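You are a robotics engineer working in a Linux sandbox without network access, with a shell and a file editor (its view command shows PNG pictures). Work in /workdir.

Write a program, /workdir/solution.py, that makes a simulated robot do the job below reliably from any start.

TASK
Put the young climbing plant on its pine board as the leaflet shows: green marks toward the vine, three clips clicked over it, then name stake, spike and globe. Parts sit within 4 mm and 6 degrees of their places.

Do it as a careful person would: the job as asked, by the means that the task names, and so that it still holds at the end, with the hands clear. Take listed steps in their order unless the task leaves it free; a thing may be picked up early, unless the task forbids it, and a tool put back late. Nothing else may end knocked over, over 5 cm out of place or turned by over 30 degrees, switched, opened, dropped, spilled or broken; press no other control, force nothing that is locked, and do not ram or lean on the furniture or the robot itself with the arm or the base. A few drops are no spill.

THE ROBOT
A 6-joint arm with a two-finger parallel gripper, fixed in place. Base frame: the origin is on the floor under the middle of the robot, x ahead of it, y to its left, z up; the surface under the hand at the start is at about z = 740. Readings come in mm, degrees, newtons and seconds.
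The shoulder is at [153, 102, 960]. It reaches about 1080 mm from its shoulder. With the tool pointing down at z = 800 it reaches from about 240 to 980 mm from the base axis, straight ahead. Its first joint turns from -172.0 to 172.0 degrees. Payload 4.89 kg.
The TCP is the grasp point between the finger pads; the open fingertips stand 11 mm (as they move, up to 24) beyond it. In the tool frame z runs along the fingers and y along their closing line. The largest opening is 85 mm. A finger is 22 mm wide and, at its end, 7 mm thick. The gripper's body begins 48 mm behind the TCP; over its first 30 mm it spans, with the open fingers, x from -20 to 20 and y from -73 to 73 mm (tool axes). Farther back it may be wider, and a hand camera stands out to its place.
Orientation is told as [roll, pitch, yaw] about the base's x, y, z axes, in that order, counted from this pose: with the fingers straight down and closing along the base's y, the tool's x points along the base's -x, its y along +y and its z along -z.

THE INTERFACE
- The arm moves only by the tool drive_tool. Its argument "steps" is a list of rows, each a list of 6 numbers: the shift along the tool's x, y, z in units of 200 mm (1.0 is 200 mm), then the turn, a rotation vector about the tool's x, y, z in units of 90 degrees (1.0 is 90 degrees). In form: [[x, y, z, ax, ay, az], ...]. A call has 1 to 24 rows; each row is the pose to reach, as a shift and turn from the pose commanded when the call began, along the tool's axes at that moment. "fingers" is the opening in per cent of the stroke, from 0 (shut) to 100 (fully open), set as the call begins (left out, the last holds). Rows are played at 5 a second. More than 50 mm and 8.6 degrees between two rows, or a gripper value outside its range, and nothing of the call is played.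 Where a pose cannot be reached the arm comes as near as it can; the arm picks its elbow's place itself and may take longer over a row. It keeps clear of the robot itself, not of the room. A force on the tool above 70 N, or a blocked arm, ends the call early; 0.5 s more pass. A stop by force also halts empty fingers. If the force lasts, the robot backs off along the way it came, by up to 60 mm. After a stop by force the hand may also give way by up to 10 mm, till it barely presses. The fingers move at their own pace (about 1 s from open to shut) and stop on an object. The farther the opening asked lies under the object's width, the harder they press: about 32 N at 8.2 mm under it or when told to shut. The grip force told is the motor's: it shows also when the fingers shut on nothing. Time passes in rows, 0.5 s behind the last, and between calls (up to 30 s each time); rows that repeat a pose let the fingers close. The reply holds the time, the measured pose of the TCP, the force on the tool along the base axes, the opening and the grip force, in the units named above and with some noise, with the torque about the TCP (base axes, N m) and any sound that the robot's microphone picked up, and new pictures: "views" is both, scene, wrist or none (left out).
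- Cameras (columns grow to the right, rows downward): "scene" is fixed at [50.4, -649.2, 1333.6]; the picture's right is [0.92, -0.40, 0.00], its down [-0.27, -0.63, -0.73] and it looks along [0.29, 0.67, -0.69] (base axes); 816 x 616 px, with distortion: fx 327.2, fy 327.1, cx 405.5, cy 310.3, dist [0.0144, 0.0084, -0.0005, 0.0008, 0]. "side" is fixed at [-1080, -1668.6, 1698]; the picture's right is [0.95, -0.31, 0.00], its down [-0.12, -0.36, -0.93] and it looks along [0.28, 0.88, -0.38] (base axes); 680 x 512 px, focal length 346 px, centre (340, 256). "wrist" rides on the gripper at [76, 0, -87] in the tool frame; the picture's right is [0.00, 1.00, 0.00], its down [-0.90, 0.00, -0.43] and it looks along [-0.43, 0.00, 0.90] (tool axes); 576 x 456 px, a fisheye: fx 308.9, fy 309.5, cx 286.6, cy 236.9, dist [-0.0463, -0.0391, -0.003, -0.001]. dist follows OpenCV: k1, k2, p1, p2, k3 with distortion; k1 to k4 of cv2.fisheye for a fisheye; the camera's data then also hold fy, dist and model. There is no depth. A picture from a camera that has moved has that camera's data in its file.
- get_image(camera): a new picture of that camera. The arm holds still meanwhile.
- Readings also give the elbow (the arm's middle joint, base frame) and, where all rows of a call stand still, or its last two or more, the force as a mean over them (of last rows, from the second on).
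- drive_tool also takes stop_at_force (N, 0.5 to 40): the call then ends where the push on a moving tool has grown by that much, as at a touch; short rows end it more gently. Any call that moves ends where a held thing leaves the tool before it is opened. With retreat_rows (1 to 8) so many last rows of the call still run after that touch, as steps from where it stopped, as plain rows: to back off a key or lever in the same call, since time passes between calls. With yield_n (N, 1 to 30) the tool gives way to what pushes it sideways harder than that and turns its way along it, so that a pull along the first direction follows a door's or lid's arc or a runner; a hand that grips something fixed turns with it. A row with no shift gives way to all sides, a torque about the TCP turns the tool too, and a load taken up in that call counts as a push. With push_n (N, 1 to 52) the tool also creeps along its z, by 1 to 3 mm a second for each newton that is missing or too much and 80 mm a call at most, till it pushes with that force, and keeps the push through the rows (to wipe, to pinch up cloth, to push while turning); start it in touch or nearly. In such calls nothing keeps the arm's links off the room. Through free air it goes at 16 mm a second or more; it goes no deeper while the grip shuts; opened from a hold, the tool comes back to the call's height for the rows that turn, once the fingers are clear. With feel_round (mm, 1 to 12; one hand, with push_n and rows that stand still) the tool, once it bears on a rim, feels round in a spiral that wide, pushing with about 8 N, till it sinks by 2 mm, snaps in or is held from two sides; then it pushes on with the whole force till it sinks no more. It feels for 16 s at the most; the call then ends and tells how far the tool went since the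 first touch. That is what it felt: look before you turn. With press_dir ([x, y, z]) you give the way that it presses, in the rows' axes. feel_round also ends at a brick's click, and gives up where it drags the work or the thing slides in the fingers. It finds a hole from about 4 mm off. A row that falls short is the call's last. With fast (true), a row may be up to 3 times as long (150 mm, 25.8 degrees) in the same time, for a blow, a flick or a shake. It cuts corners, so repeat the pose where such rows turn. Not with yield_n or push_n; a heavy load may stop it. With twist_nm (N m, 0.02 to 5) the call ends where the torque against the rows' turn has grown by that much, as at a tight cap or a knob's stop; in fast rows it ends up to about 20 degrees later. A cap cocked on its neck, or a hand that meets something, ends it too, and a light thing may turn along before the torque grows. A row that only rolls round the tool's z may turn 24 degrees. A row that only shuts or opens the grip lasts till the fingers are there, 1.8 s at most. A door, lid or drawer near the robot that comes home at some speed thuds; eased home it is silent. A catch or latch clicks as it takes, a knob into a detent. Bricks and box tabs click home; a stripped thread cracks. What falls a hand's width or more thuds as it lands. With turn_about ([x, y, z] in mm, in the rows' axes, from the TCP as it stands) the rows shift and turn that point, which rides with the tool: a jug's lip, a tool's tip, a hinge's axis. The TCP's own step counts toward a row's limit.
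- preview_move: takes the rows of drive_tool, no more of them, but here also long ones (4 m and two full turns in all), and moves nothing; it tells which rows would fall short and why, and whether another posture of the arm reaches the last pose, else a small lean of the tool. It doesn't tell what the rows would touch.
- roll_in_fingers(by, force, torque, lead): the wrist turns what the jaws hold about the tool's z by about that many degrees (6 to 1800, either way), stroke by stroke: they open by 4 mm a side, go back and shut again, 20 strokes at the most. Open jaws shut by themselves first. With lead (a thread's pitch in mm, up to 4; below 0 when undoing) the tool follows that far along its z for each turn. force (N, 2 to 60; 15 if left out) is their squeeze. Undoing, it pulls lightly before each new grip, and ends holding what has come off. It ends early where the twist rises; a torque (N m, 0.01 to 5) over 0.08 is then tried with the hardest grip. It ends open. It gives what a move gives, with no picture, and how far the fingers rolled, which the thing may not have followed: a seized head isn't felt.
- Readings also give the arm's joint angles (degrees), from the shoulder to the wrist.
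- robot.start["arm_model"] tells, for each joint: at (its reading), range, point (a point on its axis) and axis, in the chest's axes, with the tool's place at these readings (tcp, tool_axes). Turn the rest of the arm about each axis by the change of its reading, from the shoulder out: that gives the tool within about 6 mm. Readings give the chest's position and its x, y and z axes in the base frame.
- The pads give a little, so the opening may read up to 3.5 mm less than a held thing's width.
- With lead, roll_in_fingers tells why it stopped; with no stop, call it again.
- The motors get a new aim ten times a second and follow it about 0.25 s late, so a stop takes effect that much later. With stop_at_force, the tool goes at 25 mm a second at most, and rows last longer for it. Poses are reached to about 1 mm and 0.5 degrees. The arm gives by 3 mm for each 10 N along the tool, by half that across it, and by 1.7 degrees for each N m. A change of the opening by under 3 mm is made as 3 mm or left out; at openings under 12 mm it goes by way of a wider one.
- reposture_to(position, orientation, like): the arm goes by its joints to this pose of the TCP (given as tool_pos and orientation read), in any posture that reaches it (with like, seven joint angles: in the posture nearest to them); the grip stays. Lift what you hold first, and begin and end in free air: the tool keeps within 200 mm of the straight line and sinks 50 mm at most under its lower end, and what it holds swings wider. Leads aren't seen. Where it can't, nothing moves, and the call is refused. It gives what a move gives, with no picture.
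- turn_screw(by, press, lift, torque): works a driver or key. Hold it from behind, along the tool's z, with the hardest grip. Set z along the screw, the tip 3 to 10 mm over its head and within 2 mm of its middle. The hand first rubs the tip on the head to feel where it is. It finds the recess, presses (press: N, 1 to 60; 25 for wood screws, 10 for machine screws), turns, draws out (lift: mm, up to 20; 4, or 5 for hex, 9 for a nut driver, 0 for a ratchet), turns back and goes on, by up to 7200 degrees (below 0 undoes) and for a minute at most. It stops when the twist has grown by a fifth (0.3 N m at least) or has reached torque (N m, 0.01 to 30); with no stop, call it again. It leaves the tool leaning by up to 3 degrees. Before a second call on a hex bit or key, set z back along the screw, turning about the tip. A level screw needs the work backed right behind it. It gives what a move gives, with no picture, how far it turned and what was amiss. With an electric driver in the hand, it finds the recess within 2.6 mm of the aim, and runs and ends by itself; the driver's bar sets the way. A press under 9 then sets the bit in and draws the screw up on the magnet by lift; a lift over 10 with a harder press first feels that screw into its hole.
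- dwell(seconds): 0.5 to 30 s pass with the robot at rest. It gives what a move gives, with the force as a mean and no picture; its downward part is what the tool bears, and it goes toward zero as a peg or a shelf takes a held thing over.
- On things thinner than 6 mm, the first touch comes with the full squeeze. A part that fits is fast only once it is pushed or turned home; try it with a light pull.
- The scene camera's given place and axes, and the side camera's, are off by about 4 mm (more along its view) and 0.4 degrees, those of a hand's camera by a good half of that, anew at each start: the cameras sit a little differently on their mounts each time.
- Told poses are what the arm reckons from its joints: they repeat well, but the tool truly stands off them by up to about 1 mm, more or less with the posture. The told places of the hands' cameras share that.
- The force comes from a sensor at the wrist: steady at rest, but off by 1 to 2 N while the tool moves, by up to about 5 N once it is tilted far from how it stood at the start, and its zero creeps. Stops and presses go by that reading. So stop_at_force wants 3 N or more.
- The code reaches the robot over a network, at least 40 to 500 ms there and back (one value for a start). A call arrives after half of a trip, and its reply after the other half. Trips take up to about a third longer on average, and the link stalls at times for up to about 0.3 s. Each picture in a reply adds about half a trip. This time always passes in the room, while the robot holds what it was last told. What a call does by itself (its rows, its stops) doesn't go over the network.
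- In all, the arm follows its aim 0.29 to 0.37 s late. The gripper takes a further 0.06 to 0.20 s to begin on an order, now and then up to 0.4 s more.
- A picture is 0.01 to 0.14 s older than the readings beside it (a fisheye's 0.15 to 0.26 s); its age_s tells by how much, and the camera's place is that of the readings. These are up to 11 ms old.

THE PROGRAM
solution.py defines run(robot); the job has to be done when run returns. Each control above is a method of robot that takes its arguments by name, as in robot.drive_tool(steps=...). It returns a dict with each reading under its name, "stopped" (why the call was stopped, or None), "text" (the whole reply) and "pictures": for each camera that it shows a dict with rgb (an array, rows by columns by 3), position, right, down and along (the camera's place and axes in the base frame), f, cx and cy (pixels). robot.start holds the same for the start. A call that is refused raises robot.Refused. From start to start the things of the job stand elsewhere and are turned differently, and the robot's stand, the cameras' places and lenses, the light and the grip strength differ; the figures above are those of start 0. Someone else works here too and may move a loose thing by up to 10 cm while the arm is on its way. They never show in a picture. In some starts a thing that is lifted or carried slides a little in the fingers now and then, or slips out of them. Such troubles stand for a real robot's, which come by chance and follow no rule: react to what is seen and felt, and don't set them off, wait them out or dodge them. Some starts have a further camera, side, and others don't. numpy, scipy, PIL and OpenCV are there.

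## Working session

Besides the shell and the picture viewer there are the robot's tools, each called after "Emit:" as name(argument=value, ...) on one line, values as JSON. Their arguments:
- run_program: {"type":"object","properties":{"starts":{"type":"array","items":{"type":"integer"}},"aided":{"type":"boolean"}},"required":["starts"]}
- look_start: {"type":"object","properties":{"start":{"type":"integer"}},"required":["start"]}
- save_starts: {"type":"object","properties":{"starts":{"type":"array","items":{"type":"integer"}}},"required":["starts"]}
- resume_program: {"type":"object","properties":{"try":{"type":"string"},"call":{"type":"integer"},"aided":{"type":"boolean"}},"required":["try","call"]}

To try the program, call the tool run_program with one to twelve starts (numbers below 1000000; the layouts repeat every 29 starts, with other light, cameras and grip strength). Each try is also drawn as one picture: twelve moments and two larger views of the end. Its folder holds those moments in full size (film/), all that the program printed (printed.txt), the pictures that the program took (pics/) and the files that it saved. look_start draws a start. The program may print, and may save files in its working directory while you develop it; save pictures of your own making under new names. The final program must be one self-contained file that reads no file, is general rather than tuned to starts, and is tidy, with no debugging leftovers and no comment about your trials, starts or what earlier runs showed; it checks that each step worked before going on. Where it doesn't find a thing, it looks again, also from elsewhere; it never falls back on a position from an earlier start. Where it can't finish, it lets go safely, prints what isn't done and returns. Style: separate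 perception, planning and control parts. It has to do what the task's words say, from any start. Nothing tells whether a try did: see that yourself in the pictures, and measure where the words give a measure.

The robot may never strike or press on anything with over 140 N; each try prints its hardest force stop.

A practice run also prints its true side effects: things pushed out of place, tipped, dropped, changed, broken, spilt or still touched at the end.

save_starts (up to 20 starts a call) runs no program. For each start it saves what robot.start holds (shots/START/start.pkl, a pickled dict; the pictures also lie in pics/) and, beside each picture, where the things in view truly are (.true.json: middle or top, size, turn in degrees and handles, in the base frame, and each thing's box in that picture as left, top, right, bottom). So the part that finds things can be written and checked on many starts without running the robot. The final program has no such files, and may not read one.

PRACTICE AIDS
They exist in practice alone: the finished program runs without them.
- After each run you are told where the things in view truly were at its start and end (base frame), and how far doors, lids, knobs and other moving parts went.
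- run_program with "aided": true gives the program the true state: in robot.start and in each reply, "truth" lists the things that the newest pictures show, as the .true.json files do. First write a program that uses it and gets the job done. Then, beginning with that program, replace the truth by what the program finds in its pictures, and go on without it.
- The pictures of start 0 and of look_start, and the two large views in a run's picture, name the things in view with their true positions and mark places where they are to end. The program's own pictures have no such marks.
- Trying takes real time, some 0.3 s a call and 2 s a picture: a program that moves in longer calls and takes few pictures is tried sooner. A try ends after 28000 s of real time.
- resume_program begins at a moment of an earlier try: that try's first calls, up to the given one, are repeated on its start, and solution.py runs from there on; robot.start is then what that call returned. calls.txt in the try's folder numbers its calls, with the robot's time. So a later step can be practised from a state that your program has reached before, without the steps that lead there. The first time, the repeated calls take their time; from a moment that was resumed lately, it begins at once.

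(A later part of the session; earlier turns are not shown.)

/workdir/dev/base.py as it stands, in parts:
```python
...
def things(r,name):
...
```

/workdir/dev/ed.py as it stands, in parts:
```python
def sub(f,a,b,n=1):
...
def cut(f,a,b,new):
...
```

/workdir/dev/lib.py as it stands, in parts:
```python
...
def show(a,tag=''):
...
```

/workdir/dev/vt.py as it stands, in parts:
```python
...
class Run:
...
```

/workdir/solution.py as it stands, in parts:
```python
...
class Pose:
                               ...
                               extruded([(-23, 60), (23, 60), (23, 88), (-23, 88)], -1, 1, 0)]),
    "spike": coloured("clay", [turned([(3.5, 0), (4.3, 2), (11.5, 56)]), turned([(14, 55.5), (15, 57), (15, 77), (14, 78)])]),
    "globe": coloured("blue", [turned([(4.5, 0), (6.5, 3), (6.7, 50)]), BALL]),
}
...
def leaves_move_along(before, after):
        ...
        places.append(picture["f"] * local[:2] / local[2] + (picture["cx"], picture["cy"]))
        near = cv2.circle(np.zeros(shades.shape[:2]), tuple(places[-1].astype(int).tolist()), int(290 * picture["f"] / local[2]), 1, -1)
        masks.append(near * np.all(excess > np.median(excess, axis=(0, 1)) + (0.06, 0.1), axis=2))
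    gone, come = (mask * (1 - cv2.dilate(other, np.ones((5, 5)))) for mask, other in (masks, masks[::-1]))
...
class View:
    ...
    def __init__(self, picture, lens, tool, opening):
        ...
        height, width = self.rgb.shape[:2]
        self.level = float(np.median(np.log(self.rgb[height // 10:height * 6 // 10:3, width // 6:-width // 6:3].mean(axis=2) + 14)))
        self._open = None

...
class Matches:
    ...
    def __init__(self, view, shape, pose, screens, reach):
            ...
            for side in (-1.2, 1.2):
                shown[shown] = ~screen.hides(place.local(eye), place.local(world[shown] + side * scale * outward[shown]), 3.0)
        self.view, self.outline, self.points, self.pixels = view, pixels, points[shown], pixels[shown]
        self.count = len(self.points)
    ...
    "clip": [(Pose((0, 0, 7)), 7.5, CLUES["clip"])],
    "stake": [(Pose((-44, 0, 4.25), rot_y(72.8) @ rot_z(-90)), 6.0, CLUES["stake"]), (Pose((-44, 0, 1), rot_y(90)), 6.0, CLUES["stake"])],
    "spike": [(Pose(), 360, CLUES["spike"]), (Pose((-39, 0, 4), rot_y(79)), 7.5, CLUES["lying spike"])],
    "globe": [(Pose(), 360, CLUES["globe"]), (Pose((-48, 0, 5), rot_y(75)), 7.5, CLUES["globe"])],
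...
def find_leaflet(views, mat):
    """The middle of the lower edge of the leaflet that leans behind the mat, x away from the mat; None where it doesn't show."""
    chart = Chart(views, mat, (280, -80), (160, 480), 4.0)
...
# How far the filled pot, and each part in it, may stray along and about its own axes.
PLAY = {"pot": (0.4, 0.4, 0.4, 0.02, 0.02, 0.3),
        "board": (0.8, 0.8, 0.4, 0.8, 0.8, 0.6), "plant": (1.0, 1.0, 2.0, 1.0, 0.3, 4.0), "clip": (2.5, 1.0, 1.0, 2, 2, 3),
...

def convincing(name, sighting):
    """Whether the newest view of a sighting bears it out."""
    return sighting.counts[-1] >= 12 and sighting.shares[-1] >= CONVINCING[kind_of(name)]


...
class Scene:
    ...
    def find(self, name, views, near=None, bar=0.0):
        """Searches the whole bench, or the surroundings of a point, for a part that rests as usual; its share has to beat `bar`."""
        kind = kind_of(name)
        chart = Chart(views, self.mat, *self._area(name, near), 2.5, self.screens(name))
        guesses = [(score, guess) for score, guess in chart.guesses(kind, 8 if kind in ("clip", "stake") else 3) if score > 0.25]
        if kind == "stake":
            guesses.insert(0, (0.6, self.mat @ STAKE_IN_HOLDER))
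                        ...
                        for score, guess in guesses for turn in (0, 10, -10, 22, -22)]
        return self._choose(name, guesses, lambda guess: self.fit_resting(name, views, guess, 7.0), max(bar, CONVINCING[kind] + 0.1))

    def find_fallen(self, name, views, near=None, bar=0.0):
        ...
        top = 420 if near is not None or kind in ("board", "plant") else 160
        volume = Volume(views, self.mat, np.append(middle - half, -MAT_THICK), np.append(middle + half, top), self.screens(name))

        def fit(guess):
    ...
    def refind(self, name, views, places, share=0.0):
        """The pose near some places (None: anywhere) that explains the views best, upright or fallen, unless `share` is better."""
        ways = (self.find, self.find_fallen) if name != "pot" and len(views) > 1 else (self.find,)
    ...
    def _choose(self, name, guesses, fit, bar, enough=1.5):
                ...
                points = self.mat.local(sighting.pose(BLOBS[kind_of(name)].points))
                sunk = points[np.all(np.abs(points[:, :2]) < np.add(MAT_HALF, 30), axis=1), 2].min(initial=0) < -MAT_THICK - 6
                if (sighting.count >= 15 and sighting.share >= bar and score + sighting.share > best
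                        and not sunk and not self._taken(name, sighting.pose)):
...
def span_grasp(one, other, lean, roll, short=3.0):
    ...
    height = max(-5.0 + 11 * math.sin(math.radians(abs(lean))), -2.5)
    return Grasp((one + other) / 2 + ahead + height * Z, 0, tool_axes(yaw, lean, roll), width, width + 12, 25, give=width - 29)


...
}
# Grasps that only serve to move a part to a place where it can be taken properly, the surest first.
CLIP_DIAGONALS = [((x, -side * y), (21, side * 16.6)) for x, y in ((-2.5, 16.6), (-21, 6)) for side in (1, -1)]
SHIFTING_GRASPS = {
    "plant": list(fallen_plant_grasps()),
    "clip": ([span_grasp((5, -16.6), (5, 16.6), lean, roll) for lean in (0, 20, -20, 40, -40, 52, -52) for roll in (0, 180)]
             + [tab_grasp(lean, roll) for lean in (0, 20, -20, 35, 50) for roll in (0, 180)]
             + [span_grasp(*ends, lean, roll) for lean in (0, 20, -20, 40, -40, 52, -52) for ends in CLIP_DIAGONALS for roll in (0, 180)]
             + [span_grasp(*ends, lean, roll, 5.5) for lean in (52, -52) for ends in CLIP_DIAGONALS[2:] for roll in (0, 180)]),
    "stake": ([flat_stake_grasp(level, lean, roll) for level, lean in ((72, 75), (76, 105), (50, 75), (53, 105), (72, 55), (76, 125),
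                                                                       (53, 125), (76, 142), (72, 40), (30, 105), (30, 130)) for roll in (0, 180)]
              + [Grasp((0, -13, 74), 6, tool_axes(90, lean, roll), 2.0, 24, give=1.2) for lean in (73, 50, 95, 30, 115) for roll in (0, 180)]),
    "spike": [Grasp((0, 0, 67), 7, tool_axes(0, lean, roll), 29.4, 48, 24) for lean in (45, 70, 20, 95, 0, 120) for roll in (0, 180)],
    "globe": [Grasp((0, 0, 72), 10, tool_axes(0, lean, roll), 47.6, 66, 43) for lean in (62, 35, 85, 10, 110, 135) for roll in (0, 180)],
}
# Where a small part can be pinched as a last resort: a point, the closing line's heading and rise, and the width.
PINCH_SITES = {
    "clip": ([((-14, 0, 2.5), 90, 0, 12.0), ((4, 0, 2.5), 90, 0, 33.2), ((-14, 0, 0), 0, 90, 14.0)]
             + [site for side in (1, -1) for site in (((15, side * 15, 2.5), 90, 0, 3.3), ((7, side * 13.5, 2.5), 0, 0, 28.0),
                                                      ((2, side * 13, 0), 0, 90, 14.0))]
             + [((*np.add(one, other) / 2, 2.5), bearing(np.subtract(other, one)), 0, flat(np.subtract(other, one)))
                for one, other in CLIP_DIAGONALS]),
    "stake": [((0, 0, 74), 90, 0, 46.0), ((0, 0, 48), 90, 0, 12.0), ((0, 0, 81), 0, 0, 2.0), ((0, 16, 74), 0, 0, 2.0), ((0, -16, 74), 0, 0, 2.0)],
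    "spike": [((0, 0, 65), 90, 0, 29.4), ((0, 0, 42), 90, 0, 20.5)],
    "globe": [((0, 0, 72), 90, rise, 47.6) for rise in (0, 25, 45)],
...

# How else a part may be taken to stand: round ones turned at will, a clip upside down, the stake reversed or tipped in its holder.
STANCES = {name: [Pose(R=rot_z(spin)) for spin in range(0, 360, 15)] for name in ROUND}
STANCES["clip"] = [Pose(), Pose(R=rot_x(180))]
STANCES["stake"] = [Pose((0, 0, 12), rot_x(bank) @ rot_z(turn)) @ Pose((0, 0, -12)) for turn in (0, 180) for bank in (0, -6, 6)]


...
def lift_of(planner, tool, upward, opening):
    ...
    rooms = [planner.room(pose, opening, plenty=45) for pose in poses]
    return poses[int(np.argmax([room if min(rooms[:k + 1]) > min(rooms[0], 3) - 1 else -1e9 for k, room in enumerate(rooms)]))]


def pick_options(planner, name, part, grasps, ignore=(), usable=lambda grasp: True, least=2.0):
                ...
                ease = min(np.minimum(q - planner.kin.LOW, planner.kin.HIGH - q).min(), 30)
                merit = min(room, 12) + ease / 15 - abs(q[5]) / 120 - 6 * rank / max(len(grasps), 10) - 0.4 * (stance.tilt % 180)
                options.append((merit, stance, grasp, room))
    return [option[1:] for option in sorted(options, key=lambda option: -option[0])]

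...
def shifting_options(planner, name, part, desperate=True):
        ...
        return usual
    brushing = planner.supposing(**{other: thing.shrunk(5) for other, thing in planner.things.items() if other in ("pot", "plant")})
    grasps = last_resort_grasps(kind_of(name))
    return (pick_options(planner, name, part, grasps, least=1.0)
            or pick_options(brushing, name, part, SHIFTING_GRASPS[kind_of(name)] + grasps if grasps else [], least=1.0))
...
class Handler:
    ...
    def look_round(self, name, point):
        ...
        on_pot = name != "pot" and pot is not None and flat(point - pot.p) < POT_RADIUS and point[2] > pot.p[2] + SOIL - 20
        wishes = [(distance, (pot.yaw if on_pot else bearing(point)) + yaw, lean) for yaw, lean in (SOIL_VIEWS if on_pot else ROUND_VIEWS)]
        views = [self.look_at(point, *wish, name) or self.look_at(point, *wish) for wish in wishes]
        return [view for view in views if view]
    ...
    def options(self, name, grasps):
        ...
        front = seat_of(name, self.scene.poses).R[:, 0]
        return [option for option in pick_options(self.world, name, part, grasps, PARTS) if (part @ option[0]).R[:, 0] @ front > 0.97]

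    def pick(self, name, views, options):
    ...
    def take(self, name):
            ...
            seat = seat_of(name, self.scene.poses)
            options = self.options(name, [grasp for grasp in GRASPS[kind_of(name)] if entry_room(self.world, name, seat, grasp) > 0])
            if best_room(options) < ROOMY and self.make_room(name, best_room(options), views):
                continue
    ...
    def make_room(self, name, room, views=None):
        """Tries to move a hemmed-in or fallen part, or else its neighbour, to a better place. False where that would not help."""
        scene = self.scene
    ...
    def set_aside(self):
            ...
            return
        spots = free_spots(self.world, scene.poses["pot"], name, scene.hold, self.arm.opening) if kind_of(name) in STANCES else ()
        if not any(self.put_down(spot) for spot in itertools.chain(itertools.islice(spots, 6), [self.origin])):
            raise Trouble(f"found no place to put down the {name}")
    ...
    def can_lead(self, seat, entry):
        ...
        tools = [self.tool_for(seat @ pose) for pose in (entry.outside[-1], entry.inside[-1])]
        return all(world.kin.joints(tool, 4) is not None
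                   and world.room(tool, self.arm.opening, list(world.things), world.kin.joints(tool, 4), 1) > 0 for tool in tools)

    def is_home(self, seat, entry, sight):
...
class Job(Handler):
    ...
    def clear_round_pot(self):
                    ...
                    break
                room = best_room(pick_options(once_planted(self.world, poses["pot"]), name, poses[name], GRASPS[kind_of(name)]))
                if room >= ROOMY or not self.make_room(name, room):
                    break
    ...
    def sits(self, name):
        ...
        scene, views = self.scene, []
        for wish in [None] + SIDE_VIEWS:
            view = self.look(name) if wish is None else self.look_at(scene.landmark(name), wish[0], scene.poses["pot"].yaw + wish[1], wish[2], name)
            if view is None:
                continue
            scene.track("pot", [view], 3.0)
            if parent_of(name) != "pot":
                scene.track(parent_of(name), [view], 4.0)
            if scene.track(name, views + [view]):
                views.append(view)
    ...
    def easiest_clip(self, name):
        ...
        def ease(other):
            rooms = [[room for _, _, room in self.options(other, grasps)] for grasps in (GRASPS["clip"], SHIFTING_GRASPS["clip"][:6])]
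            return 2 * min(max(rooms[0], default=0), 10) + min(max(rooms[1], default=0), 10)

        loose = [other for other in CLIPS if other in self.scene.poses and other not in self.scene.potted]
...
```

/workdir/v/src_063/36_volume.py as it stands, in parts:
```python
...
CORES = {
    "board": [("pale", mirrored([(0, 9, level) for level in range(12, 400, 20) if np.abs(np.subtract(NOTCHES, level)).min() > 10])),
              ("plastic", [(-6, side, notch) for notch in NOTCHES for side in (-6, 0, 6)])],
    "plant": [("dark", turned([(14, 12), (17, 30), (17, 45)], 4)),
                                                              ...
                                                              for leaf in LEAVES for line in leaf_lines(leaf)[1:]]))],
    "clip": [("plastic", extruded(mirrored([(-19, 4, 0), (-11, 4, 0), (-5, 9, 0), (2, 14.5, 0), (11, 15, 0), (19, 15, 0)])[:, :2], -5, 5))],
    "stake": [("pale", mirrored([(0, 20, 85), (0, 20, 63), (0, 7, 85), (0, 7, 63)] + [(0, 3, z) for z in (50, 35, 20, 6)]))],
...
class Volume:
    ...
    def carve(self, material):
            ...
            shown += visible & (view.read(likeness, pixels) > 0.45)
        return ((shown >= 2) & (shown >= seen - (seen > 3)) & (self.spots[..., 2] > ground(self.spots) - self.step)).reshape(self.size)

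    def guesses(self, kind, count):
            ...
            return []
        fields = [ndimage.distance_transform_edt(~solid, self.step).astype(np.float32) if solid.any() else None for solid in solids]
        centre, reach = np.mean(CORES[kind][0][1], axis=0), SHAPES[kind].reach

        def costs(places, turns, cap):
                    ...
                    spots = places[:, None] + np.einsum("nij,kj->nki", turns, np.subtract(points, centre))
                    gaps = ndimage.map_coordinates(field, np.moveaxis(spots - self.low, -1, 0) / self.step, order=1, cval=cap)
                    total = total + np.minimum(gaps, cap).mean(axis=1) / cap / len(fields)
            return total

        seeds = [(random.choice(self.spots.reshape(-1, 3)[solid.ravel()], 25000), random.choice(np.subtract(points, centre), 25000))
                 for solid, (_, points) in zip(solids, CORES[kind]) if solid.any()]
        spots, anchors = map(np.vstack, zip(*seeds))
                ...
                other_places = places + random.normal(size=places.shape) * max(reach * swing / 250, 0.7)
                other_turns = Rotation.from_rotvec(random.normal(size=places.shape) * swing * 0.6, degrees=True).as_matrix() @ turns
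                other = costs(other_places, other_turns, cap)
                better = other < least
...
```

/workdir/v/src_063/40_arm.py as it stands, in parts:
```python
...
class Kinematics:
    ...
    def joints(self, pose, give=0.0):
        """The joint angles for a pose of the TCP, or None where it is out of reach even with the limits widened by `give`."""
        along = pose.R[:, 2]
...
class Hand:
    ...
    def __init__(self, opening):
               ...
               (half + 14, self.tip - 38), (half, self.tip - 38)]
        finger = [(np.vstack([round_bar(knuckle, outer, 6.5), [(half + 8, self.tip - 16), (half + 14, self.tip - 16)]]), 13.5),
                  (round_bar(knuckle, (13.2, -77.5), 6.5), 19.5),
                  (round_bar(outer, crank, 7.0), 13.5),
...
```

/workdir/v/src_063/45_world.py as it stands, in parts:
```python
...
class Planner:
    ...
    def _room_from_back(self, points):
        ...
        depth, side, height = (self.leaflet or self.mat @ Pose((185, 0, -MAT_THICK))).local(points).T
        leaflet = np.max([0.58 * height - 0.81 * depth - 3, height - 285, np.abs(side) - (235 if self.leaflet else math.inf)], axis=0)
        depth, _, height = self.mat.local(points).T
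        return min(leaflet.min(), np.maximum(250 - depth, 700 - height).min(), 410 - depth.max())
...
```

```bash
cd /workdir; cat > /tmp/e.py <<'EOF'
from ed import *
VO='src/36_volume.py'
sub(PA,'''    "spike": coloured("clay", [turned([(3.5, 0), (4.3, 2), (11.5, 56)]), turned([(14, 55.5), (15, 57), (15, 77), (14, 78)])]),''',
'''    "spike": coloured("clay", [turned([(3.5, 0), (4.3, 2), (11.5, 56)]),
                               turned([(14, 55.5), (15, 57), (15, 77), (14, 78)])]),''')
sub(VI,'''        near = cv2.circle(np.zeros(shades.shape[:2]), tuple(places[-1].astype(int).tolist()), int(290 * picture["f"] / local[2]), 1, -1)
''','''        centre, radius = tuple(places[-1].astype(int).tolist()), int(290 * picture["f"] / local[2])
        near = cv2.circle(np.zeros(shades.shape[:2]), centre, radius, 1, -1)
''')
sub(VI,'''        self.level = float(np.median(np.log(self.rgb[height // 10:height * 6 // 10:3, width // 6:-width // 6:3].mean(axis=2) + 14)))
''','''        middle = self.rgb[height // 10:height * 6 // 10:3, width // 6:-width // 6:3]
        self.level = float(np.median(np.log(middle.mean(axis=2) + 14)))
''')
sub(VI,'''                shown[shown] = ~screen.hides(place.local(eye), place.local(world[shown] + side * scale * outward[shown]), 3.0)
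''','''                beside = world[shown] + side * scale * outward[shown]
                shown[shown] = ~screen.hides(place.local(eye), place.local(beside), 3.0)
''')
sub(SE,'''6.0, CLUES["stake"]), (Pose((-44, 0, 1), rot_y(90))''','''6.0, CLUES["stake"]),
              (Pose((-44, 0, 1), rot_y(90))''')
sub(SE,'''"""The middle of the lower edge of the leaflet that leans behind the mat, x away from the mat; None where it doesn't show."""''',
'''"""The middle of the lower edge of the leaflet that leans behind the mat, x away from the mat; None if it doesn't show."""''')
sub(VO,'''    "board": [("pale", mirrored([(0, 9, level) for level in range(12, 400, 20) if np''','''    "board": [("pale", mirrored([(0, 9, level) for level in range(12, 400, 20)
                                 if np''')
sub(VO,'''    "clip": [("plastic", extruded(mirrored([(-19, 4, 0), (-11, 4, 0), (-5, 9, 0), (2, 14.5, 0), (11, 15, 0), (19, 15, 0)])[:, :2], -5, 5))],''',
'''    "clip": [("plastic", mirrored(extruded([(-19, 4), (-11, 4), (-5, 9), (2, 14.5), (11, 15), (19, 15)], -5, 5)))],''')
sub(VO,'''        return ((shown >= 2) & (shown >= seen - (seen > 3)) & (self.spots[..., 2] > ground(self.spots) - self.step)).reshape(self.size)
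''','''        above = self.spots[..., 2] > ground(self.spots) - self.step
        return ((shown >= 2) & (shown >= seen - (seen > 3)) & above).reshape(self.size)
''')
sub(VO,'''.astype(np.float32) if solid.any() else None for solid in solids]''','''.astype(np.float32) if solid.any() else None
                  for solid in solids]''')
sub(VO,'''                    gaps = ndimage.map_coordinates(field, np.moveaxis(spots - self.low, -1, 0) / self.step, order=1, cval=cap)
''','''                    cells = np.moveaxis(spots - self.low, -1, 0) / self.step
                    gaps = ndimage.map_coordinates(field, cells, order=1, cval=cap)
''')
sub(VO,'''25000), random.choice(np.subtract(points, centre), 25000))''','''25000),
                  random.choice(np.subtract(points, centre), 25000))''')
sub(VO,'''                other_turns = Rotation.from_rotvec(random.normal(size=places.shape) * swing * 0.6, degrees=True).as_matrix() @ turns
''','''                jolts = random.normal(size=places.shape) * swing * 0.6
                other_turns = Rotation.from_rotvec(jolts, degrees=True).as_matrix() @ turns
''')
cut(SC,'PLAY = {','\n\n\ndef convincing','''PLAY = {"pot": (0.4, 0.4, 0.4, 0.02, 0.02, 0.3), "board": (0.8, 0.8, 0.4, 0.8, 0.8, 0.6),
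        "plant": (1.0, 1.0, 2.0, 1.0, 0.3, 4.0), "clip": (2.5, 1.0, 1.0, 2, 2, 3), "stake": (0.5, 0.5, 0.3, 0.7, 1.0, 2.0),
        "spike": (0.4, 0.4, 0.8, 0.7, 0.7, 0.01), "globe": (0.6, 0.6, 1.0, 1.5, 1.5, 0.01)}''')
sub(SC,'''"""Searches the whole bench, or the surroundings of a point, for a part that rests as usual; its share has to beat `bar`."""''',
'''"""Searches the whole bench, or round a point, for a part that rests as usual; its share has to beat `bar`."""''')
sub(SC,'''        guesses = [(score, guess) for score, guess in chart.guesses(kind, 8 if kind in ("clip", "stake") else 3) if score > 0.25]
''','''        count = 8 if kind in ("clip", "stake") else 3
        guesses = [(score, guess) for score, guess in chart.guesses(kind, count) if score > 0.25]
''')
sub(SC,'''        return self._choose(name, guesses, lambda guess: self.fit_resting(name, views, guess, 7.0), max(bar, CONVINCING[kind] + 0.1))
''','''        fit = functools.partial(self.fit_resting, name, views, slack=7.0)
        return self._choose(name, guesses, fit, max(bar, CONVINCING[kind] + 0.1))
''')
sub(SC,'''        volume = Volume(views, self.mat, np.append(middle - half, -MAT_THICK), np.append(middle + half, top), self.screens(name))
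''','''        low, high = np.append(middle - half, -MAT_THICK), np.append(middle + half, top)
        volume = Volume(views, self.mat, low, high, self.screens(name))
''')
sub(SC,'''"""The pose near some places (None: anywhere) that explains the views best, upright or fallen, unless `share` is better."""''',
'''"""Searches round some places (None: anywhere) for the pose, upright or fallen, that beats `share` by most."""''')
sub(SC,'''                sunk = points[np.all(np.abs(points[:, :2]) < np.add(MAT_HALF, 30), axis=1), 2].min(initial=0) < -MAT_THICK - 6
''','''                over_bench = np.all(np.abs(points[:, :2]) < np.add(MAT_HALF, 30), axis=1)
                sunk = points[over_bench, 2].min(initial=0) < -MAT_THICK - 6
''')
sub(AR,'''"""The joint angles for a pose of the TCP, or None where it is out of reach even with the limits widened by `give`."""''',
'''"""The joint angles for a pose of the TCP; None where it is out of reach with the limits widened by `give`."""''')
sub(AR,'''        finger = [(np.vstack([round_bar(knuckle, outer, 6.5), [(half + 8, self.tip - 16), (half + 14, self.tip - 16)]]), 13.5),
''','''        pad_back = [(half + 8, self.tip - 16), (half + 14, self.tip - 16)]
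        finger = [(np.vstack([round_bar(knuckle, outer, 6.5), pad_back]), 13.5),
''')
sub(WO,'''        leaflet = np.max([0.58 * height - 0.81 * depth - 3, height - 285, np.abs(side) - (235 if self.leaflet else math.inf)], axis=0)
''','''        beside = np.abs(side) - (235 if self.leaflet else math.inf)
        leaflet = np.max([0.58 * height - 0.81 * depth - 3, height - 285, beside], axis=0)
''')
sub(PL,'''    return Grasp((one + other) / 2 + ahead + height * Z, 0, tool_axes(yaw, lean, roll), width, width + 12, 25, give=width - 29)
''','''    point = (one + other) / 2 + ahead + height * Z
    return Grasp(point, 0, tool_axes(yaw, lean, roll), width, width + 12, 25, give=width - 29)
''')
cut(PL,'# Grasps that only serve','# Where a small part','''CLIP_DIAGONALS = [((x, -side * y), (21, side * 16.6)) for x, y in ((-2.5, 16.6), (-21, 6)) for side in (1, -1)]
CLIP_LEANS = (0, 20, -20, 40, -40, 52, -52)
STAKE_HOLDS = ((72, 75), (76, 105), (50, 75), (53, 105), (72, 55), (76, 125), (53, 125), (76, 142), (72, 40), (30, 105), (30, 130))
ROLLS = (0, 180)
# Grasps that only serve to move a part to a place where it can be taken properly, the surest first.
SHIFTING_GRASPS = {
    "plant": list(fallen_plant_grasps()),
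    "clip": ([span_grasp((5, -16.6), (5, 16.6), lean, roll) for lean in CLIP_LEANS for roll in ROLLS]
             + [tab_grasp(lean, roll) for lean in (0, 20, -20, 35, 50) for roll in ROLLS]
             + [span_grasp(*ends, lean, roll) for lean in CLIP_LEANS for ends in CLIP_DIAGONALS for roll in ROLLS]
             + [span_grasp(*ends, lean, roll, 5.5) for lean in (52, -52) for ends in CLIP_DIAGONALS[2:] for roll in ROLLS]),
    "stake": ([flat_stake_grasp(level, lean, roll) for level, lean in STAKE_HOLDS for roll in ROLLS]
              + [Grasp((0, -13, 74), 6, tool_axes(90, lean, roll), 2.0, 24, give=1.2)
                 for lean in (73, 50, 95, 30, 115) for roll in ROLLS]),
    "spike": [Grasp((0, 0, 67), 7, tool_axes(0, lean, roll), 29.4, 48, 24)
              for lean in (45, 70, 20, 95, 0, 120) for roll in ROLLS],
    "globe": [Grasp((0, 0, 72), 10, tool_axes(0, lean, roll), 47.6, 66, 43)
              for lean in (62, 35, 85, 10, 110, 135) for roll in ROLLS],
}
''')
sub(PL,'''STAKE_HOLDS = ((72, 75), (76, 105), (50, 75), (53, 105), (72, 55), (76, 125), (53, 125), (76, 142), (72, 40), (30, 105), (30, 130))''',
'''STAKE_HOLDS = ((72, 75), (76, 105), (50, 75), (53, 105), (72, 55), (76, 125),
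               (53, 125), (76, 142), (72, 40), (30, 105), (30, 130))''')
sub(PL,'''             + [site for side in (1, -1) for site in (((15, side * 15, 2.5), 90, 0, 3.3), ((7, side * 13.5, 2.5), 0, 0, 28.0),
                                                      ((2, side * 13, 0), 0, 90, 14.0))]
''','''             + [site for side in (1, -1) for site in (((15, side * 15, 2.5), 90, 0, 3.3),
                                                      ((7, side * 13.5, 2.5), 0, 0, 28.0), ((2, side * 13, 0), 0, 90, 14.0))]
''')
sub(PL,'''((0, 0, 81), 0, 0, 2.0), ((0, 16, 74)''','''((0, 0, 81), 0, 0, 2.0),
              ((0, 16, 74)''')
sub(PL,'''# How else a part may be taken to stand: round ones turned at will, a clip upside down, the stake reversed or tipped in its holder.''',
'''# Poses that count as the same: round parts turned at will, a clip upside down, the stake reversed or tipped in its holder.''')
sub(PL,'''@ Pose((0, 0, -12)) for turn in (0, 180) for bank''','''@ Pose((0, 0, -12))
                    for turn in (0, 180) for bank''')
sub(PL,'''    return poses[int(np.argmax([room if min(rooms[:k + 1]) > min(rooms[0], 3) - 1 else -1e9 for k, room in enumerate(rooms)]))]
''','''    passable = np.minimum.accumulate(rooms) > min(rooms[0], 3) - 1
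    return poses[int(np.argmax(np.where(passable, rooms, -math.inf)))]
''')
sub(PL,'''                merit = min(room, 12) + ease / 15 - abs(q[5]) / 120 - 6 * rank / max(len(grasps), 10) - 0.4 * (stance.tilt % 180)
                options.append((merit, stance, grasp, room))
''','''                oddness = abs(q[5]) / 120 + 6 * rank / max(len(grasps), 10) + 0.4 * (stance.tilt % 180)
                options.append((min(room, 12) + ease / 15 - oddness, stance, grasp, room))
''')
sub(PL,'''    brushing = planner.supposing(**{other: thing.shrunk(5) for other, thing in planner.things.items() if other in ("pot", "plant")})
''','''    brushing = planner.supposing(**{other: thing.shrunk(5) for other, thing in planner.things.items()
                                    if other in ("pot", "plant")})
''')
sub(HA,'''        wishes = [(distance, (pot.yaw if on_pot else bearing(point)) + yaw, lean) for yaw, lean in (SOIL_VIEWS if on_pot else ROUND_VIEWS)]
''','''        front, angles = (pot.yaw, SOIL_VIEWS) if on_pot else (bearing(point), ROUND_VIEWS)
        wishes = [(distance, front + yaw, lean) for yaw, lean in angles]
''')
sub(HA,'''        return [option for option in pick_options(self.world, name, part, grasps, PARTS) if (part @ option[0]).R[:, 0] @ front > 0.97]
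''','''        options = pick_options(self.world, name, part, grasps, PARTS)
        return [option for option in options if (part @ option[0]).R[:, 0] @ front > 0.97]
''')
sub(HA,'''            options = self.options(name, [grasp for grasp in GRASPS[kind_of(name)] if entry_room(self.world, name, seat, grasp) > 0])
''','''            grasps = [grasp for grasp in GRASPS[kind_of(name)] if entry_room(self.world, name, seat, grasp) > 0]
            options = self.options(name, grasps)
''')
sub(HA,'''"""Tries to move a hemmed-in or fallen part, or else its neighbour, to a better place. False where that would not help."""''',
'''"""Tries to move a hemmed-in or fallen part, or its neighbour, to a better place. False if that would not help."""''')
sub(HA,'''        spots = free_spots(self.world, scene.poses["pot"], name, scene.hold, self.arm.opening) if kind_of(name) in STANCES else ()
''','''        may_lie = kind_of(name) in STANCES
        spots = free_spots(self.world, scene.poses["pot"], name, scene.hold, self.arm.opening) if may_lie else ()
''')
sub(HA,'''        return all(world.kin.joints(tool, 4) is not None
                   and world.room(tool, self.arm.opening, list(world.things), world.kin.joints(tool, 4), 1) > 0 for tool in tools)
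''','''        postures = [world.kin.joints(tool, 4) for tool in tools]
        return all(q is not None and world.room(tool, self.arm.opening, list(world.things), q, 1) > 0
                   for tool, q in zip(tools, postures))
''')
sub(JO,'''                room = best_room(pick_options(once_planted(self.world, poses["pot"]), name, poses[name], GRASPS[kind_of(name)]))
''','''                later = once_planted(self.world, poses["pot"])
                room = best_room(pick_options(later, name, poses[name], GRASPS[kind_of(name)]))
''')
sub(JO,'''        for wish in [None] + SIDE_VIEWS:
            view = self.look(name) if wish is None else self.look_at(scene.landmark(name), wish[0], scene.poses["pot"].yaw + wish[1], wish[2], name)
            if view is None:
''','''        for wish in [None] + SIDE_VIEWS:
            if wish is None:
                view = self.look(name)
            else:
                distance, yaw, lean = wish
                view = self.look_at(scene.landmark(name), distance, scene.poses["pot"].yaw + yaw, lean, name)
            if view is None:
''')
sub(JO,'''            rooms = [[room for _, _, room in self.options(other, grasps)] for grasps in (GRASPS["clip"], SHIFTING_GRASPS["clip"][:6])]
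            return 2 * min(max(rooms[0], default=0), 10) + min(max(rooms[1], default=0), 10)
''','''            to_take, to_shift = (max((room for *_, room in self.options(other, grasps)), default=0)
                                 for grasps in (GRASPS["clip"], SHIFTING_GRASPS["clip"][:6]))
            return 2 * min(to_take, 10) + min(to_shift, 10)
''')
EOF
cd dev && PYTHONPATH=. python3 /tmp/e.py; cd ..; grep -n '.\{127,\}' src/*.py | cut -c1-200; dev/mk.sh; python3 -c "import solution" && echo ok; python3 -m pyflakes solution.py 2>&1 | head; cat src/40_arm.py src/45_world.py
```

```text
ok
python3.13: No module named pyflakes


# ======================================================================================
# Planning: the arm's kinematics and the hand's shape
# ======================================================================================

class Kinematics:
    """Closed-form kinematics of the arm in its elbow-up posture."""

    UPPER, FORE, SIDE, WRIST, TOOL = 425.0, 392.1, 134.0, 100.0, 242.1
    LOW = np.array([-160.0, -80.0, 9.0, -55.0, 10.0, -170.0])
    HIGH = np.array([160.0, 100.0, 161.0, 268.0, 162.0, 170.0])
    RADII = np.array([85.0, 65.0, 50.0, 46.0, 46.0, 45.0])

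    def __init__(self, start):
        self.hub = np.array(start["chest position"], float) + start["arm_model"]["point"][0]

    def joints(self, pose, give=0.0):
        """The joint angles for a pose of the TCP; None where it is out of reach with the limits widened by `give`."""
        along = pose.R[:, 2]
        wrist = pose.p - self.TOOL * along - self.hub
        if flat(wrist) < self.SIDE + 40 - give:
            return None
        q1 = bearing(wrist) - math.degrees(math.asin(self.SIDE / flat(wrist)))
        out, left = heading(q1), heading(q1 + 90)
        q5 = math.degrees(math.acos(np.clip(along @ left, -1, 1)))
        pitch = math.atan2(-(along @ out), -along[2])
        r = wrist @ out - self.WRIST * math.cos(pitch)
        h = wrist[2] + self.WRIST * math.sin(pitch)
        cosine = (r * r + h * h - self.UPPER ** 2 - self.FORE ** 2) / (2 * self.UPPER * self.FORE)
        if abs(cosine) > 1 + give / 1000:
            return None
        cosine = min(cosine, 1.0)
        q3 = math.acos(cosine)
        q2 = math.atan2(r, h) - math.atan2(self.FORE * math.sin(q3), self.UPPER + self.FORE * cosine)
        pivot = out * math.cos(pitch) - Z * math.sin(pitch)
        q6 = math.atan2(pose.R[:, 1] @ pivot, -(pose.R[:, 0] @ pivot))
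        q = np.array([q1, math.degrees(q2), math.degrees(q3), math.degrees(q2 + q3 - pitch), q5, math.degrees(q6)])
        return q if np.all(q >= self.LOW - give) and np.all(q <= self.HIGH + give) else None

    def _chain(self, q):
        out, left = heading(q[0]), heading(q[0] + 90)
        q2, q3, q4, q5 = np.radians(q[1:5])
        elbow = self.hub + self.UPPER * (out * math.sin(q2) + Z * math.cos(q2))
        fore = elbow + self.FORE * (out * math.sin(q2 + q3) + Z * math.cos(q2 + q3))
        pitch = q2 + q3 - q4
        pivot = out * math.cos(pitch) - Z * math.sin(pitch)
        along = -math.sin(q5) * (out * math.sin(pitch) + Z * math.cos(pitch)) + math.cos(q5) * left
        return left, elbow, fore, pivot, along, fore + self.SIDE * left + self.WRIST * pivot

    def pose(self, q):
        _, _, _, pivot, along, wrist = self._chain(q)
        side = pivot[[1, 2, 0]] * along[[2, 0, 1]] - pivot[[2, 0, 1]] * along[[1, 2, 0]]
        return Pose(wrist + self.TOOL * along, np.array([-pivot, side, along]).T @ rot_z(q[5]))

    def links(self, q):
        """Capsules round the links: base, upper arm, forearm and the three of the wrist."""
        left, elbow, fore, pivot, along, wrist = self._chain(q)
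        knuckle = fore + self.SIDE * left
        return Capsules([(self.hub - 260 * Z, self.hub + 20 * Z), (self.hub + 138 * left, elbow + 138 * left),
                         (elbow + 7 * left, fore + 7 * left), (fore - 15 * left, knuckle),
                         (knuckle - 25 * pivot, wrist), (wrist - 25 * along, wrist + 75 * along)], self.RADII)


class Capsules:
    """Line segments, each with a radius."""

    def __init__(self, ends, radii):
        self.ends, self.radii = np.array(ends), radii
        self.starts, self.runs = self.ends[:, 0], self.ends[:, 1] - self.ends[:, 0]
        self.squares = np.sum(self.runs ** 2, axis=1)

    def gaps(self, points):
        """How far each point lies outside each capsule."""
        along = points @ self.runs.T - np.sum(self.starts * self.runs, axis=1)
        share = np.minimum(np.maximum(along / self.squares, 0), 1)
        direct = np.sum(points ** 2, axis=1)[:, None] - 2 * points @ self.starts.T + np.sum(self.starts ** 2, axis=1)
        return np.sqrt(np.abs(direct - share * (2 * along - share * self.squares))) - self.radii


class Prism:
    """A convex outline in a plane of the tool frame, drawn out to both sides of that plane."""

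    def __init__(self, outline, across, half):
        outline = cv2.convexHull(np.array(outline, np.float32))[:, 0].astype(float)
        plane = [axis for axis in range(3) if axis != across]
        edges = np.roll(outline, -1, axis=0) - outline
        normals = unit(np.column_stack([edges[:, 1], -edges[:, 0]]))
        self.normals = np.zeros((len(outline), 3))
        self.normals[:, plane] = normals
        self.offsets = np.sum(normals * outline, axis=1)
        self.across, self.half = across, half
        self.corners = np.zeros((2, len(outline), 3))
        self.corners[:, :, plane] = outline
        self.corners[:, :, across] = [[-half], [half]]
        self.corners = self.corners.reshape(-1, 3)


def round_bar(a, b, radius):
    """The outline of a flat link with round ends."""
    turn = np.radians(np.arange(0, 360, 45) + 22.5)
    ring = 1.04 * radius * np.column_stack([np.cos(turn), np.sin(turn)])
    return np.vstack([ring + a, ring + b])


class Hand:
    """The gripper and its camera as convex pieces in the tool frame, for one opening."""

    _known = {}

    def __init__(self, opening):
        half = opening / 2
        swing = math.asin((half - 5.7) / 57.5)
        self.tip = self.tip_at(opening)
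        knuckle = np.array([half + 7.5, self.tip - 44.5])
        outer = knuckle + (18.0, -6.5)
        drive = math.radians(39.8 - 7.4) - swing
        crank = np.array([30.6 + 31.8 * math.cos(drive), -83.5 + 31.8 * math.sin(drive)])
        pad = [(half, self.tip), (half + 8, self.tip), (half + 14, self.tip - 7),
               (half + 14, self.tip - 38), (half, self.tip - 38)]
        pad_back = [(half + 8, self.tip - 16), (half + 14, self.tip - 16)]
        finger = [(np.vstack([round_bar(knuckle, outer, 6.5), pad_back]), 13.5),
                  (round_bar(knuckle, (13.2, -77.5), 6.5), 19.5),
                  (round_bar(outer, crank, 7.0), 13.5),
                  (round_bar(crank, (30.6, -83.5), 7.0), 9.0)]
        self.pads = [Prism(np.array(pad) * (side, 1), 0, 11.0) for side in (-1, 1)]
        self.rest = [Prism(outline * (side, 1), 0, width) for outline, width in finger for side in (-1, 1)]
        self.rest += [Prism([(-20, -50), (20, -50), (43, -78), (43, -100), (-43, -100), (-43, -78)], 0, 20.0),
                      Prism([(-20, -72), (20, -72), (38, -100), (38, -150), (-38, -150), (-38, -100)], 1, 27.0),
                      Prism([(-20, -72), (20, -72), (38, -100), (38, -150), (-38, -150), (-38, -100)], 0, 27.0),
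                      Prism([(-57, -79), (-28, -79), (-28, -126), (-57, -126)], 1, 20.0),
                      Prism([(64, -95), (89, -81), (100, -104), (75, -118)], 1, 16.0),
                      Prism([(36, -117), (72, -101), (76, -111), (36, -128)], 1, 7.0)]
        self.camera = self.rest[-2]
        pieces = self.pads + self.rest
        self.normals = np.vstack([piece.normals for piece in pieces])
        self.offsets = np.concatenate([piece.offsets for piece in pieces])
        self.first = np.cumsum([0] + [len(piece.offsets) for piece in pieces[:-1]])
        self.across, self.halves = [piece.across for piece in pieces], np.array([piece.half for piece in pieces])
        self.pad_corners = np.vstack([piece.corners for piece in self.pads])
        self.corners = np.vstack([piece.corners for piece in pieces])
        self.tips = skin([piece.corners for piece in self.pads], 5.0)
        self.in_view = [piece.corners for piece in self.pads + self.rest[:-2]]

    def shape(self):
        return Shape(coloured("hand", self.in_view))

    @staticmethod
    def tip_at(opening):
        """How far the fingertips stand beyond the TCP."""
        return -33.2 + math.sqrt(57.5 ** 2 - (opening / 2 - 5.7) ** 2)

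    @classmethod
    def at(cls, opening):
        key = int(round(np.clip(opening, 0, 85)))
        if key not in cls._known:
            cls._known[key] = cls(key)
        return cls._known[key]

    def distance(self, points):
        """How far points lie outside the hand, never overrated."""
        beside = np.maximum.reduceat(self.normals @ points.T - self.offsets[:, None], self.first)
        above = np.abs(points.T[self.across]) - self.halves[:, None]
        return np.where((beside > 0) & (above > 0), np.sqrt(beside ** 2 + above ** 2), np.maximum(beside, above)).min(axis=0)


# ======================================================================================
# Planning: obstacles and paths
# ======================================================================================

STAND = (Blob(box_points((-95, -215, 780), (135, 120, 780), 25.0), 22.0)
         .joined(Blob(spaced([(-88, -177, 800), (-88, -177, 1540)], 25.0), 32.0))
         .joined(Blob(box_points((-60, -230, 1530), (20, -150, 1530), 40.0), 70.0)))
BLIND_FLOOR = 1110.0
UNSEEN_FLOORS = {"plant": BLIND_FLOOR, "board": BLIND_FLOOR, "pot": 890.0, "globe": 855.0, "spike": 840.0}


class Planner:
    """Knows the obstacles, measures the room round the arm and finds paths."""

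    FAR = 60.0

    def __init__(self, kinematics):
        self.kin = kinematics
        self.things = {"stand": STAND}
        self.floor = BLIND_FLOOR
        self.mat, self.leaflet = None, None
        self.load = None
        self.random = np.random.default_rng(0)

    def learn(self, scene):
        """Takes its obstacles and its load from the scene; keeps high while a tall part is unaccounted for."""
        self.mat, self.leaflet = scene.mat, scene.leaflet
        self.things = {name: BLOBS[kind_of(name)].placed(pose) for name, pose in scene.poses.items()}
        self.things["stand"] = STAND
        if scene.mat is not None:
            self.things.update({f"holder {k}": blob.placed(scene.mat) for k, blob in enumerate(HOLDER_BLOBS)})
        self.load = scene.held and BLOBS[kind_of(scene.held)].placed(scene.hold)
        known = set(scene.poses) | {scene.held}
        self.floor = max([MAT_TOP] + [floor for name, floor in UNSEEN_FLOORS.items() if name not in known])

    def supposing(self, load=None, **things):
        """A planner with another load, and with things added or, where given as None, taken away."""
        other = copy.copy(self)
        other.load = load
        other.things = {name: blob for name, blob in {**self.things, **things}.items() if blob is not None}
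        return other

    def room(self, pose, opening, ignore=(), q=None, plenty=FAR):
        """The least gap, up to `plenty`, between arm, hand or load and the rest; hand and load may touch what is ignored."""
        q = self.kin.joints(pose) if q is None else q
        if q is None:
            return -math.inf
        hand, links = Hand.at(opening), self.kin.links(q)
        corners = pose(hand.corners)
        load = self.load and self.load.placed(pose)
        least = min(self._room_from_self(links, corners, load, plenty),
                    (links.ends[2:, :, 2].min(axis=1) - links.radii[2:]).min() - self.floor,
                    self._room_from_back(links.ends[2:].reshape(-1, 3)) - 50,
                    self._room_from_back(np.vstack([corners, load.points]) if load else corners))
        if "floor" not in ignore:
            lowest = np.vstack([pose(hand.tips), load.points]) if load else pose(hand.tips)
            least = min(least, corners[len(hand.pad_corners):, 2].min() - self.floor, self._height(lowest))
            if "pot" in self.things and "pot" not in ignore:
                x, y, z = self.things["pot"].frame.local(lowest).T
                least = min(least, z[np.hypot(x, y) < POT_RADIUS - 12].min(initial=math.inf) - SOIL)
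        middle = pose((15, 0, -70))
        centres = np.array([thing.centre for thing in self.things.values()])
        reaches = np.array([thing.reach for thing in self.things.values()])
        from_arm = links.gaps(centres)[:, 1:].min(axis=1) - reaches
        from_hand = np.linalg.norm(centres - middle, axis=1) - reaches - 115
        from_load = np.linalg.norm(centres - load.centre, axis=1) - reaches - load.reach if load else reaches + self.FAR
        for (name, thing), *bounds in zip(self.things.items(), from_arm, from_hand, from_load):
            if bounds[0] < least:
                least = thing.least(lambda points: links.gaps(points)[:, 1:].min(axis=1), least)
            if bounds[1] < least and name not in ignore:
                least = thing.least(lambda points: hand.distance(pose.local(points)), least)
            if bounds[2] < least and name not in ignore:
                least = load.least(thing.distance, least)
        return least

    def _height(self, points):
        """How far the lowest of some points is above the mat, or above the bench beside it."""
        if self.floor > MAT_TOP or points[:, 2].min() > MAT_TOP + self.FAR:
            return points[:, 2].min() - self.floor
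        local = self.mat.local(points)
        return (local[:, 2] + np.clip((np.abs(local[:, :2]) - MAT_HALF).max(axis=1) - 2, 0, MAT_THICK)).min()

    def _room_from_back(self, points):
        """The gap to the leaflet, which may stand anywhere behind the mat till it is seen, and to the wall and its shelf."""
        if self.mat is None:
            return math.inf
        depth, side, height = (self.leaflet or self.mat @ Pose((185, 0, -MAT_THICK))).local(points).T
        beside = np.abs(side) - (235 if self.leaflet else math.inf)
        leaflet = np.max([0.58 * height - 0.81 * depth - 3, height - 285, beside], axis=0)
        depth, _, height = self.mat.local(points).T
        return min(leaflet.min(), np.maximum(250 - depth, 700 - height).min(), 410 - depth.max())

    @staticmethod
    def _room_from_self(links, corners, load, plenty):
        """The gap from hand, wrist and load to the base and the long links."""
        gaps = [links.gaps(corners)[:, :3].min(), links.gaps(links.ends[4:].reshape(-1, 3))[:, :2].min() - 46]
        if load:
            gaps.append(load.least(lambda points: links.gaps(points)[:, :5].min(axis=1), plenty))
        return min(min(gaps) + 10, plenty)

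    def room_along(self, poses, opening, ignore=(), enough=-math.inf):
        """The least room on straight lines through the poses; gives up once it is under `enough`."""
        least = self.FAR
        for a, b in zip(poses, poses[1:]):
            for pose in [a] + a.steps_to(b, 6):
                least = self.room(pose, opening, ignore, plenty=least)
                if least < enough:
                    return least
        return least

    def path(self, start, goal, opening, margin=22.0):
        """Poses from start to goal that keep clear of everything, each with its room, or None."""
        qa, qb = self.kin.joints(start, give=20), self.kin.joints(goal)
        if qa is None or qb is None:
            return None
        ends = [(start, self.room(start, opening, q=qa)), (goal, self.room(goal, opening))]

        def clear(q):
            pose = self.kin.pose(q)
            wanted = min([margin] + [0.8 * room - 1 + 0.1 * np.linalg.norm(pose.p - end.p) for end, room in ends])
            return pose.R[2, 2] < 0.3 and self.room(pose, opening, q=q, plenty=wanted) >= wanted

        def free(a, b):
            count = self._steps(a, b, 14.0)
            order = sorted(range(1, count + 1), key=lambda k: -(k & -k))
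            return all(clear(a + (b - a) * k / count) for k in order)

        corners = [qa, qb] if free(qa, qb) else self._detour(qa, qb, clear, free)
        if corners is None:
            return None
        dense = []
        for a, b in zip(corners, corners[1:]):
            count = self._steps(a, b, 5.0)
            dense += [a + (b - a) * k / count for k in range(1, count + 1)]
        return self._paced(start, dense, opening)

    def _steps(self, a, b, length):
        sweep = np.abs(b - a) @ (13.0, 12.0, 9.0, 5.0, 4.5, 2.0)
        shift, turn = self.kin.pose(a).gap_to(self.kin.pose(b))
        return max(1, math.ceil(max(0.35 * sweep, shift + 2.5 * turn) / length))

    def _detour(self, qa, qb, clear, free):
        """Grows a tree from each end till they meet, then cuts corners."""
        trees = [[(qa, None)], [(qb, None)]]
        weights = np.array([3.0, 3.0, 2.0, 1.0, 1.0, 0.5])

        def trace(tree, index):
            return [] if index is None else trace(tree, tree[index][1]) + [tree[index][0]]

        for attempt in range(1500):
            spread = np.array([12.0, 14.0, 16.0, 20.0, 20.0, 20.0]) * (0.4 + attempt / 250)
            side = attempt % 2
            share = self.random.random() ** 2
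            q = qa + (qb - qa) * (1 - share if side else share) + spread * self.random.normal(size=6)
            if np.any(q < self.kin.LOW) or np.any(q > self.kin.HIGH) or not clear(q):
                continue
            links = []
            for tree in trees:
                nearest = sorted(range(len(tree)), key=lambda k: np.linalg.norm((tree[k][0] - q) * weights))
                links.append(next((k for k in nearest[:2] if free(tree[k][0], q)), None))
            if None not in links:
                corners = trace(trees[0], links[0]) + [q] + trace(trees[1], links[1])[::-1]
                return self._shortened(corners, free)
            for tree, link in zip(trees, links):
                if link is not None:
                    tree.append((q, link))
        return None

    @staticmethod
    def _shortened(corners, free):
        for _ in range(3):
            k = 1
            while k < len(corners) - 1:
                before, after = corners[k - 1], corners[k + 1]
                pulled = 0.6 * corners[k] + 0.2 * (before + after)
                if free(before, after):
                    del corners[k]
                    continue
                if free(before, pulled) and free(pulled, after):
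                    corners[k] = pulled
                k += 1
        return corners

    def _paced(self, start, dense, opening):
        """Thins a dense path out to rows: long ones in the open, short ones near things."""
        rows, last, previous, pace = [], start, None, 1.0
        for k, q in enumerate(dense):
            pose = self.kin.pose(q)
            if k % 3 == 0:
                pace = max(self.room(pose, opening, q=q, plenty=45) / 45, 0.3)
            shift, turn = last.gap_to(pose)
            if previous is not None and (shift > 45 * pace or turn > 8 * pace):
                rows.append(previous)
                last = previous
            previous = pose
        return rows + [previous]
```

```bash
cd /workdir; head -40 dev/fake.py; cat dev/t26.py | head -40; (time timeout 500 python3 dev/fake.py 3) 2>&1 | tail -15
```

```text
# dry run with true poses instead of pictures: python3 dev/fake.py START...
import sys,pickle,os,json,time; sys.path[:0]=['/workdir','/workdir/dev']
import numpy as np, solution as S, lib
from scipy.spatial.transform import Rotation
V='-v' in sys.argv
class Fake:
    class Refused(Exception): pass
    def __init__(s,n):
        s.start=pickle.load(open(f'/workdir/shots/{n}/start.pkl','rb')); s.r=dict(s.start,stopped=None); s.r['pictures']=s.start['pictures']
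        W=lib.true_poses(json.load(open(f'/workdir/shots/{n}/pics/000_scene.true.json'))['things']); W={k:S.Pose(v.p,v.R) for k,v in W.items()}
        s.mat=W.pop('mat'); s.W={('clip '+str(int(k[4])+1) if k.startswith('clip') else k):v for k,v in W.items()}
        s.P=S.Pose(s.r['tool_pos'],Rotation.from_euler('xyz',s.r['orientation'],degrees=True).as_matrix()@S.TOOL_DOWN); s.K=S.Kinematics(s.start); s.calls=s.pics=0; s.low=[]
    def drive_tool(s,steps,fingers=None,**k):
        last=s.P; s.calls+=1; f=sys._getframe(2); names=[]
        while f: names.append(f.f_code.co_name); f=f.f_back
        for r in steps:
            P=s.P.nudged(np.array(r)*([200]*3+[90]*3)); g=last.gap_to(P); assert g[0]<=50 and g[1]<=8.6,g; last=P
            if s.K.joints(P) is None: s.low.append('REACH '+'/'.join(names[:3]))
        text=''; sc=s.job.scene
        if 'insert' in names and k.get('stop_at_force') and sc.held not in S.CLIPS:
            fl=sys._getframe(3).f_locals; z=fl['seat'].local((P@sc.hold).p)[2]
            if z<0: P=P.shifted(-z*S.Z)
        s.P=P; s.r=dict(s.r,tool_pos=P.p.round(1).tolist(),orientation=Rotation.from_matrix(P.R@S.TOOL_DOWN).as_euler('xyz',degrees=True).round(1).tolist(),time_s=round(s.r['time_s']+0.2*len(steps)+0.8,1))
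        if fingers is not None:
            w=fingers*.85; fl=sys._getframe(3).f_locals
            if names[1]=='pick' and w<fl['grasp'].width: w=fl['grasp'].width
            if names[1]=='turn_pot': w=max(w,4.8)
            if names[1]=='click' and w<50: text='heard: snap'
            s.r['grip_width']=w
        s.r['text']=text
        return s.r
    def get_image(s,camera): s.pics+=1; return dict(s.r,text='')
class View:
    def __init__(s,pic,lens,tool,opening): s.tool=tool
def dry(n):
    f=Fake(n); S.View=View; S.find_mat=lambda v:(f.mat,1); S.colour_cast=S.Lens.centre_on_pads=lambda *a:0; C=S.Scene
    C.fit_mat=C.follow=C.swap_=lambda *a:None; C.weigh=C.track=C.is_plain=lambda *a:True
    def find(s,name,views,near=None,doubt=0):
        if name in f.W: s.accept(name,S.Sighting(f.W[name],[1],[99]))
        return name in f.W
import sys; sys.path.insert(0,'/workdir/dev')
from vt import *
R=Run('030'); R.lens.mount=Pose(*pickle.load(open('v/m030.pkl','rb')))
W=start_truth(0); hold=[(SHAPES['holders'],W['mat'])]
sets=[([R.view(90),R.view(93)],W['plant'],hold)]
for n in (13,14,17,18,28,5,9):
    f=glob.glob(f'runs/029_start{n}/plant.pkl')
    if f:
        v=loadv(f[0],run_lens(n)); W=true_poses(v.truth); 
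        if 'plant' in W: sets.append(([v],W['plant'],[(SHAPES['holders'],start_truth(n)['mat'])]))
def score(views,shape,pose,scr):
    t=0;n=0
    for v in views:
        m=Matches(v,shape,pose,scr,3); t+=(m.merits*np.exp(-.5*(m.offsets/.6)**2)).max(1).sum(); n+=m.count
    return t/max(n,1)
for rb,rt,h in [(rb,rt,h) for rb in (18,19,20,21) for rt in (25.8,) for h in (50,51,52)]:
    S=Shape([('dark',turned([(rb,0),(rt,h)],40))]); out=[]; ds=[]
    for V,P,scr in sets:
        f=fit_shape(S,V,P,(2,2,.01,.01,.01,.01),scr,2.0); out.append(score(V,S,f.pose,scr)); ds.append(delta(P,f.pose)[:2])
    hand=[]
    for k in (100,126):
        v=R.view(k); g=v.tool@GRASPS['plant'][0].pose.inverse()@Pose((0,0,-3)); f=fit_shape(S,[v],g,(3,1,3,1,1,.01),[],2.0); hand+=[round(score([v],S,f.pose,[]),2),delta(g,f.pose)[[0,2,4]]]
    print(rb,rt,h,np.array(out),np.mean(out).round(3),np.mean(ds,0),ds[0],*hand)
    step(*names)
    ~~~~^^^^^^^^
  File "/workdir/solution.py", line 2543, in find_bench
    scene.leaflet = find_leaflet(views, scene.mat)
                    ~~~~~~~~~~~~^^^^^^^^^^^^^^^^^^
  File "/workdir/solution.py", line 828, in find_leaflet
    chart = Chart(views, mat, (280, -80), (160, 480), 4.0)
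  File "/workdir/solution.py", line 756, in __init__
    self.depths = [view.free_depth(things, ("print",)) for view in views]
                   ^^^^^^^^^^^^^^^
AttributeError: 'View' object has no attribute 'free_depth'

real	0m11.390s
user	0m9.510s
sys	0m2.055s
```

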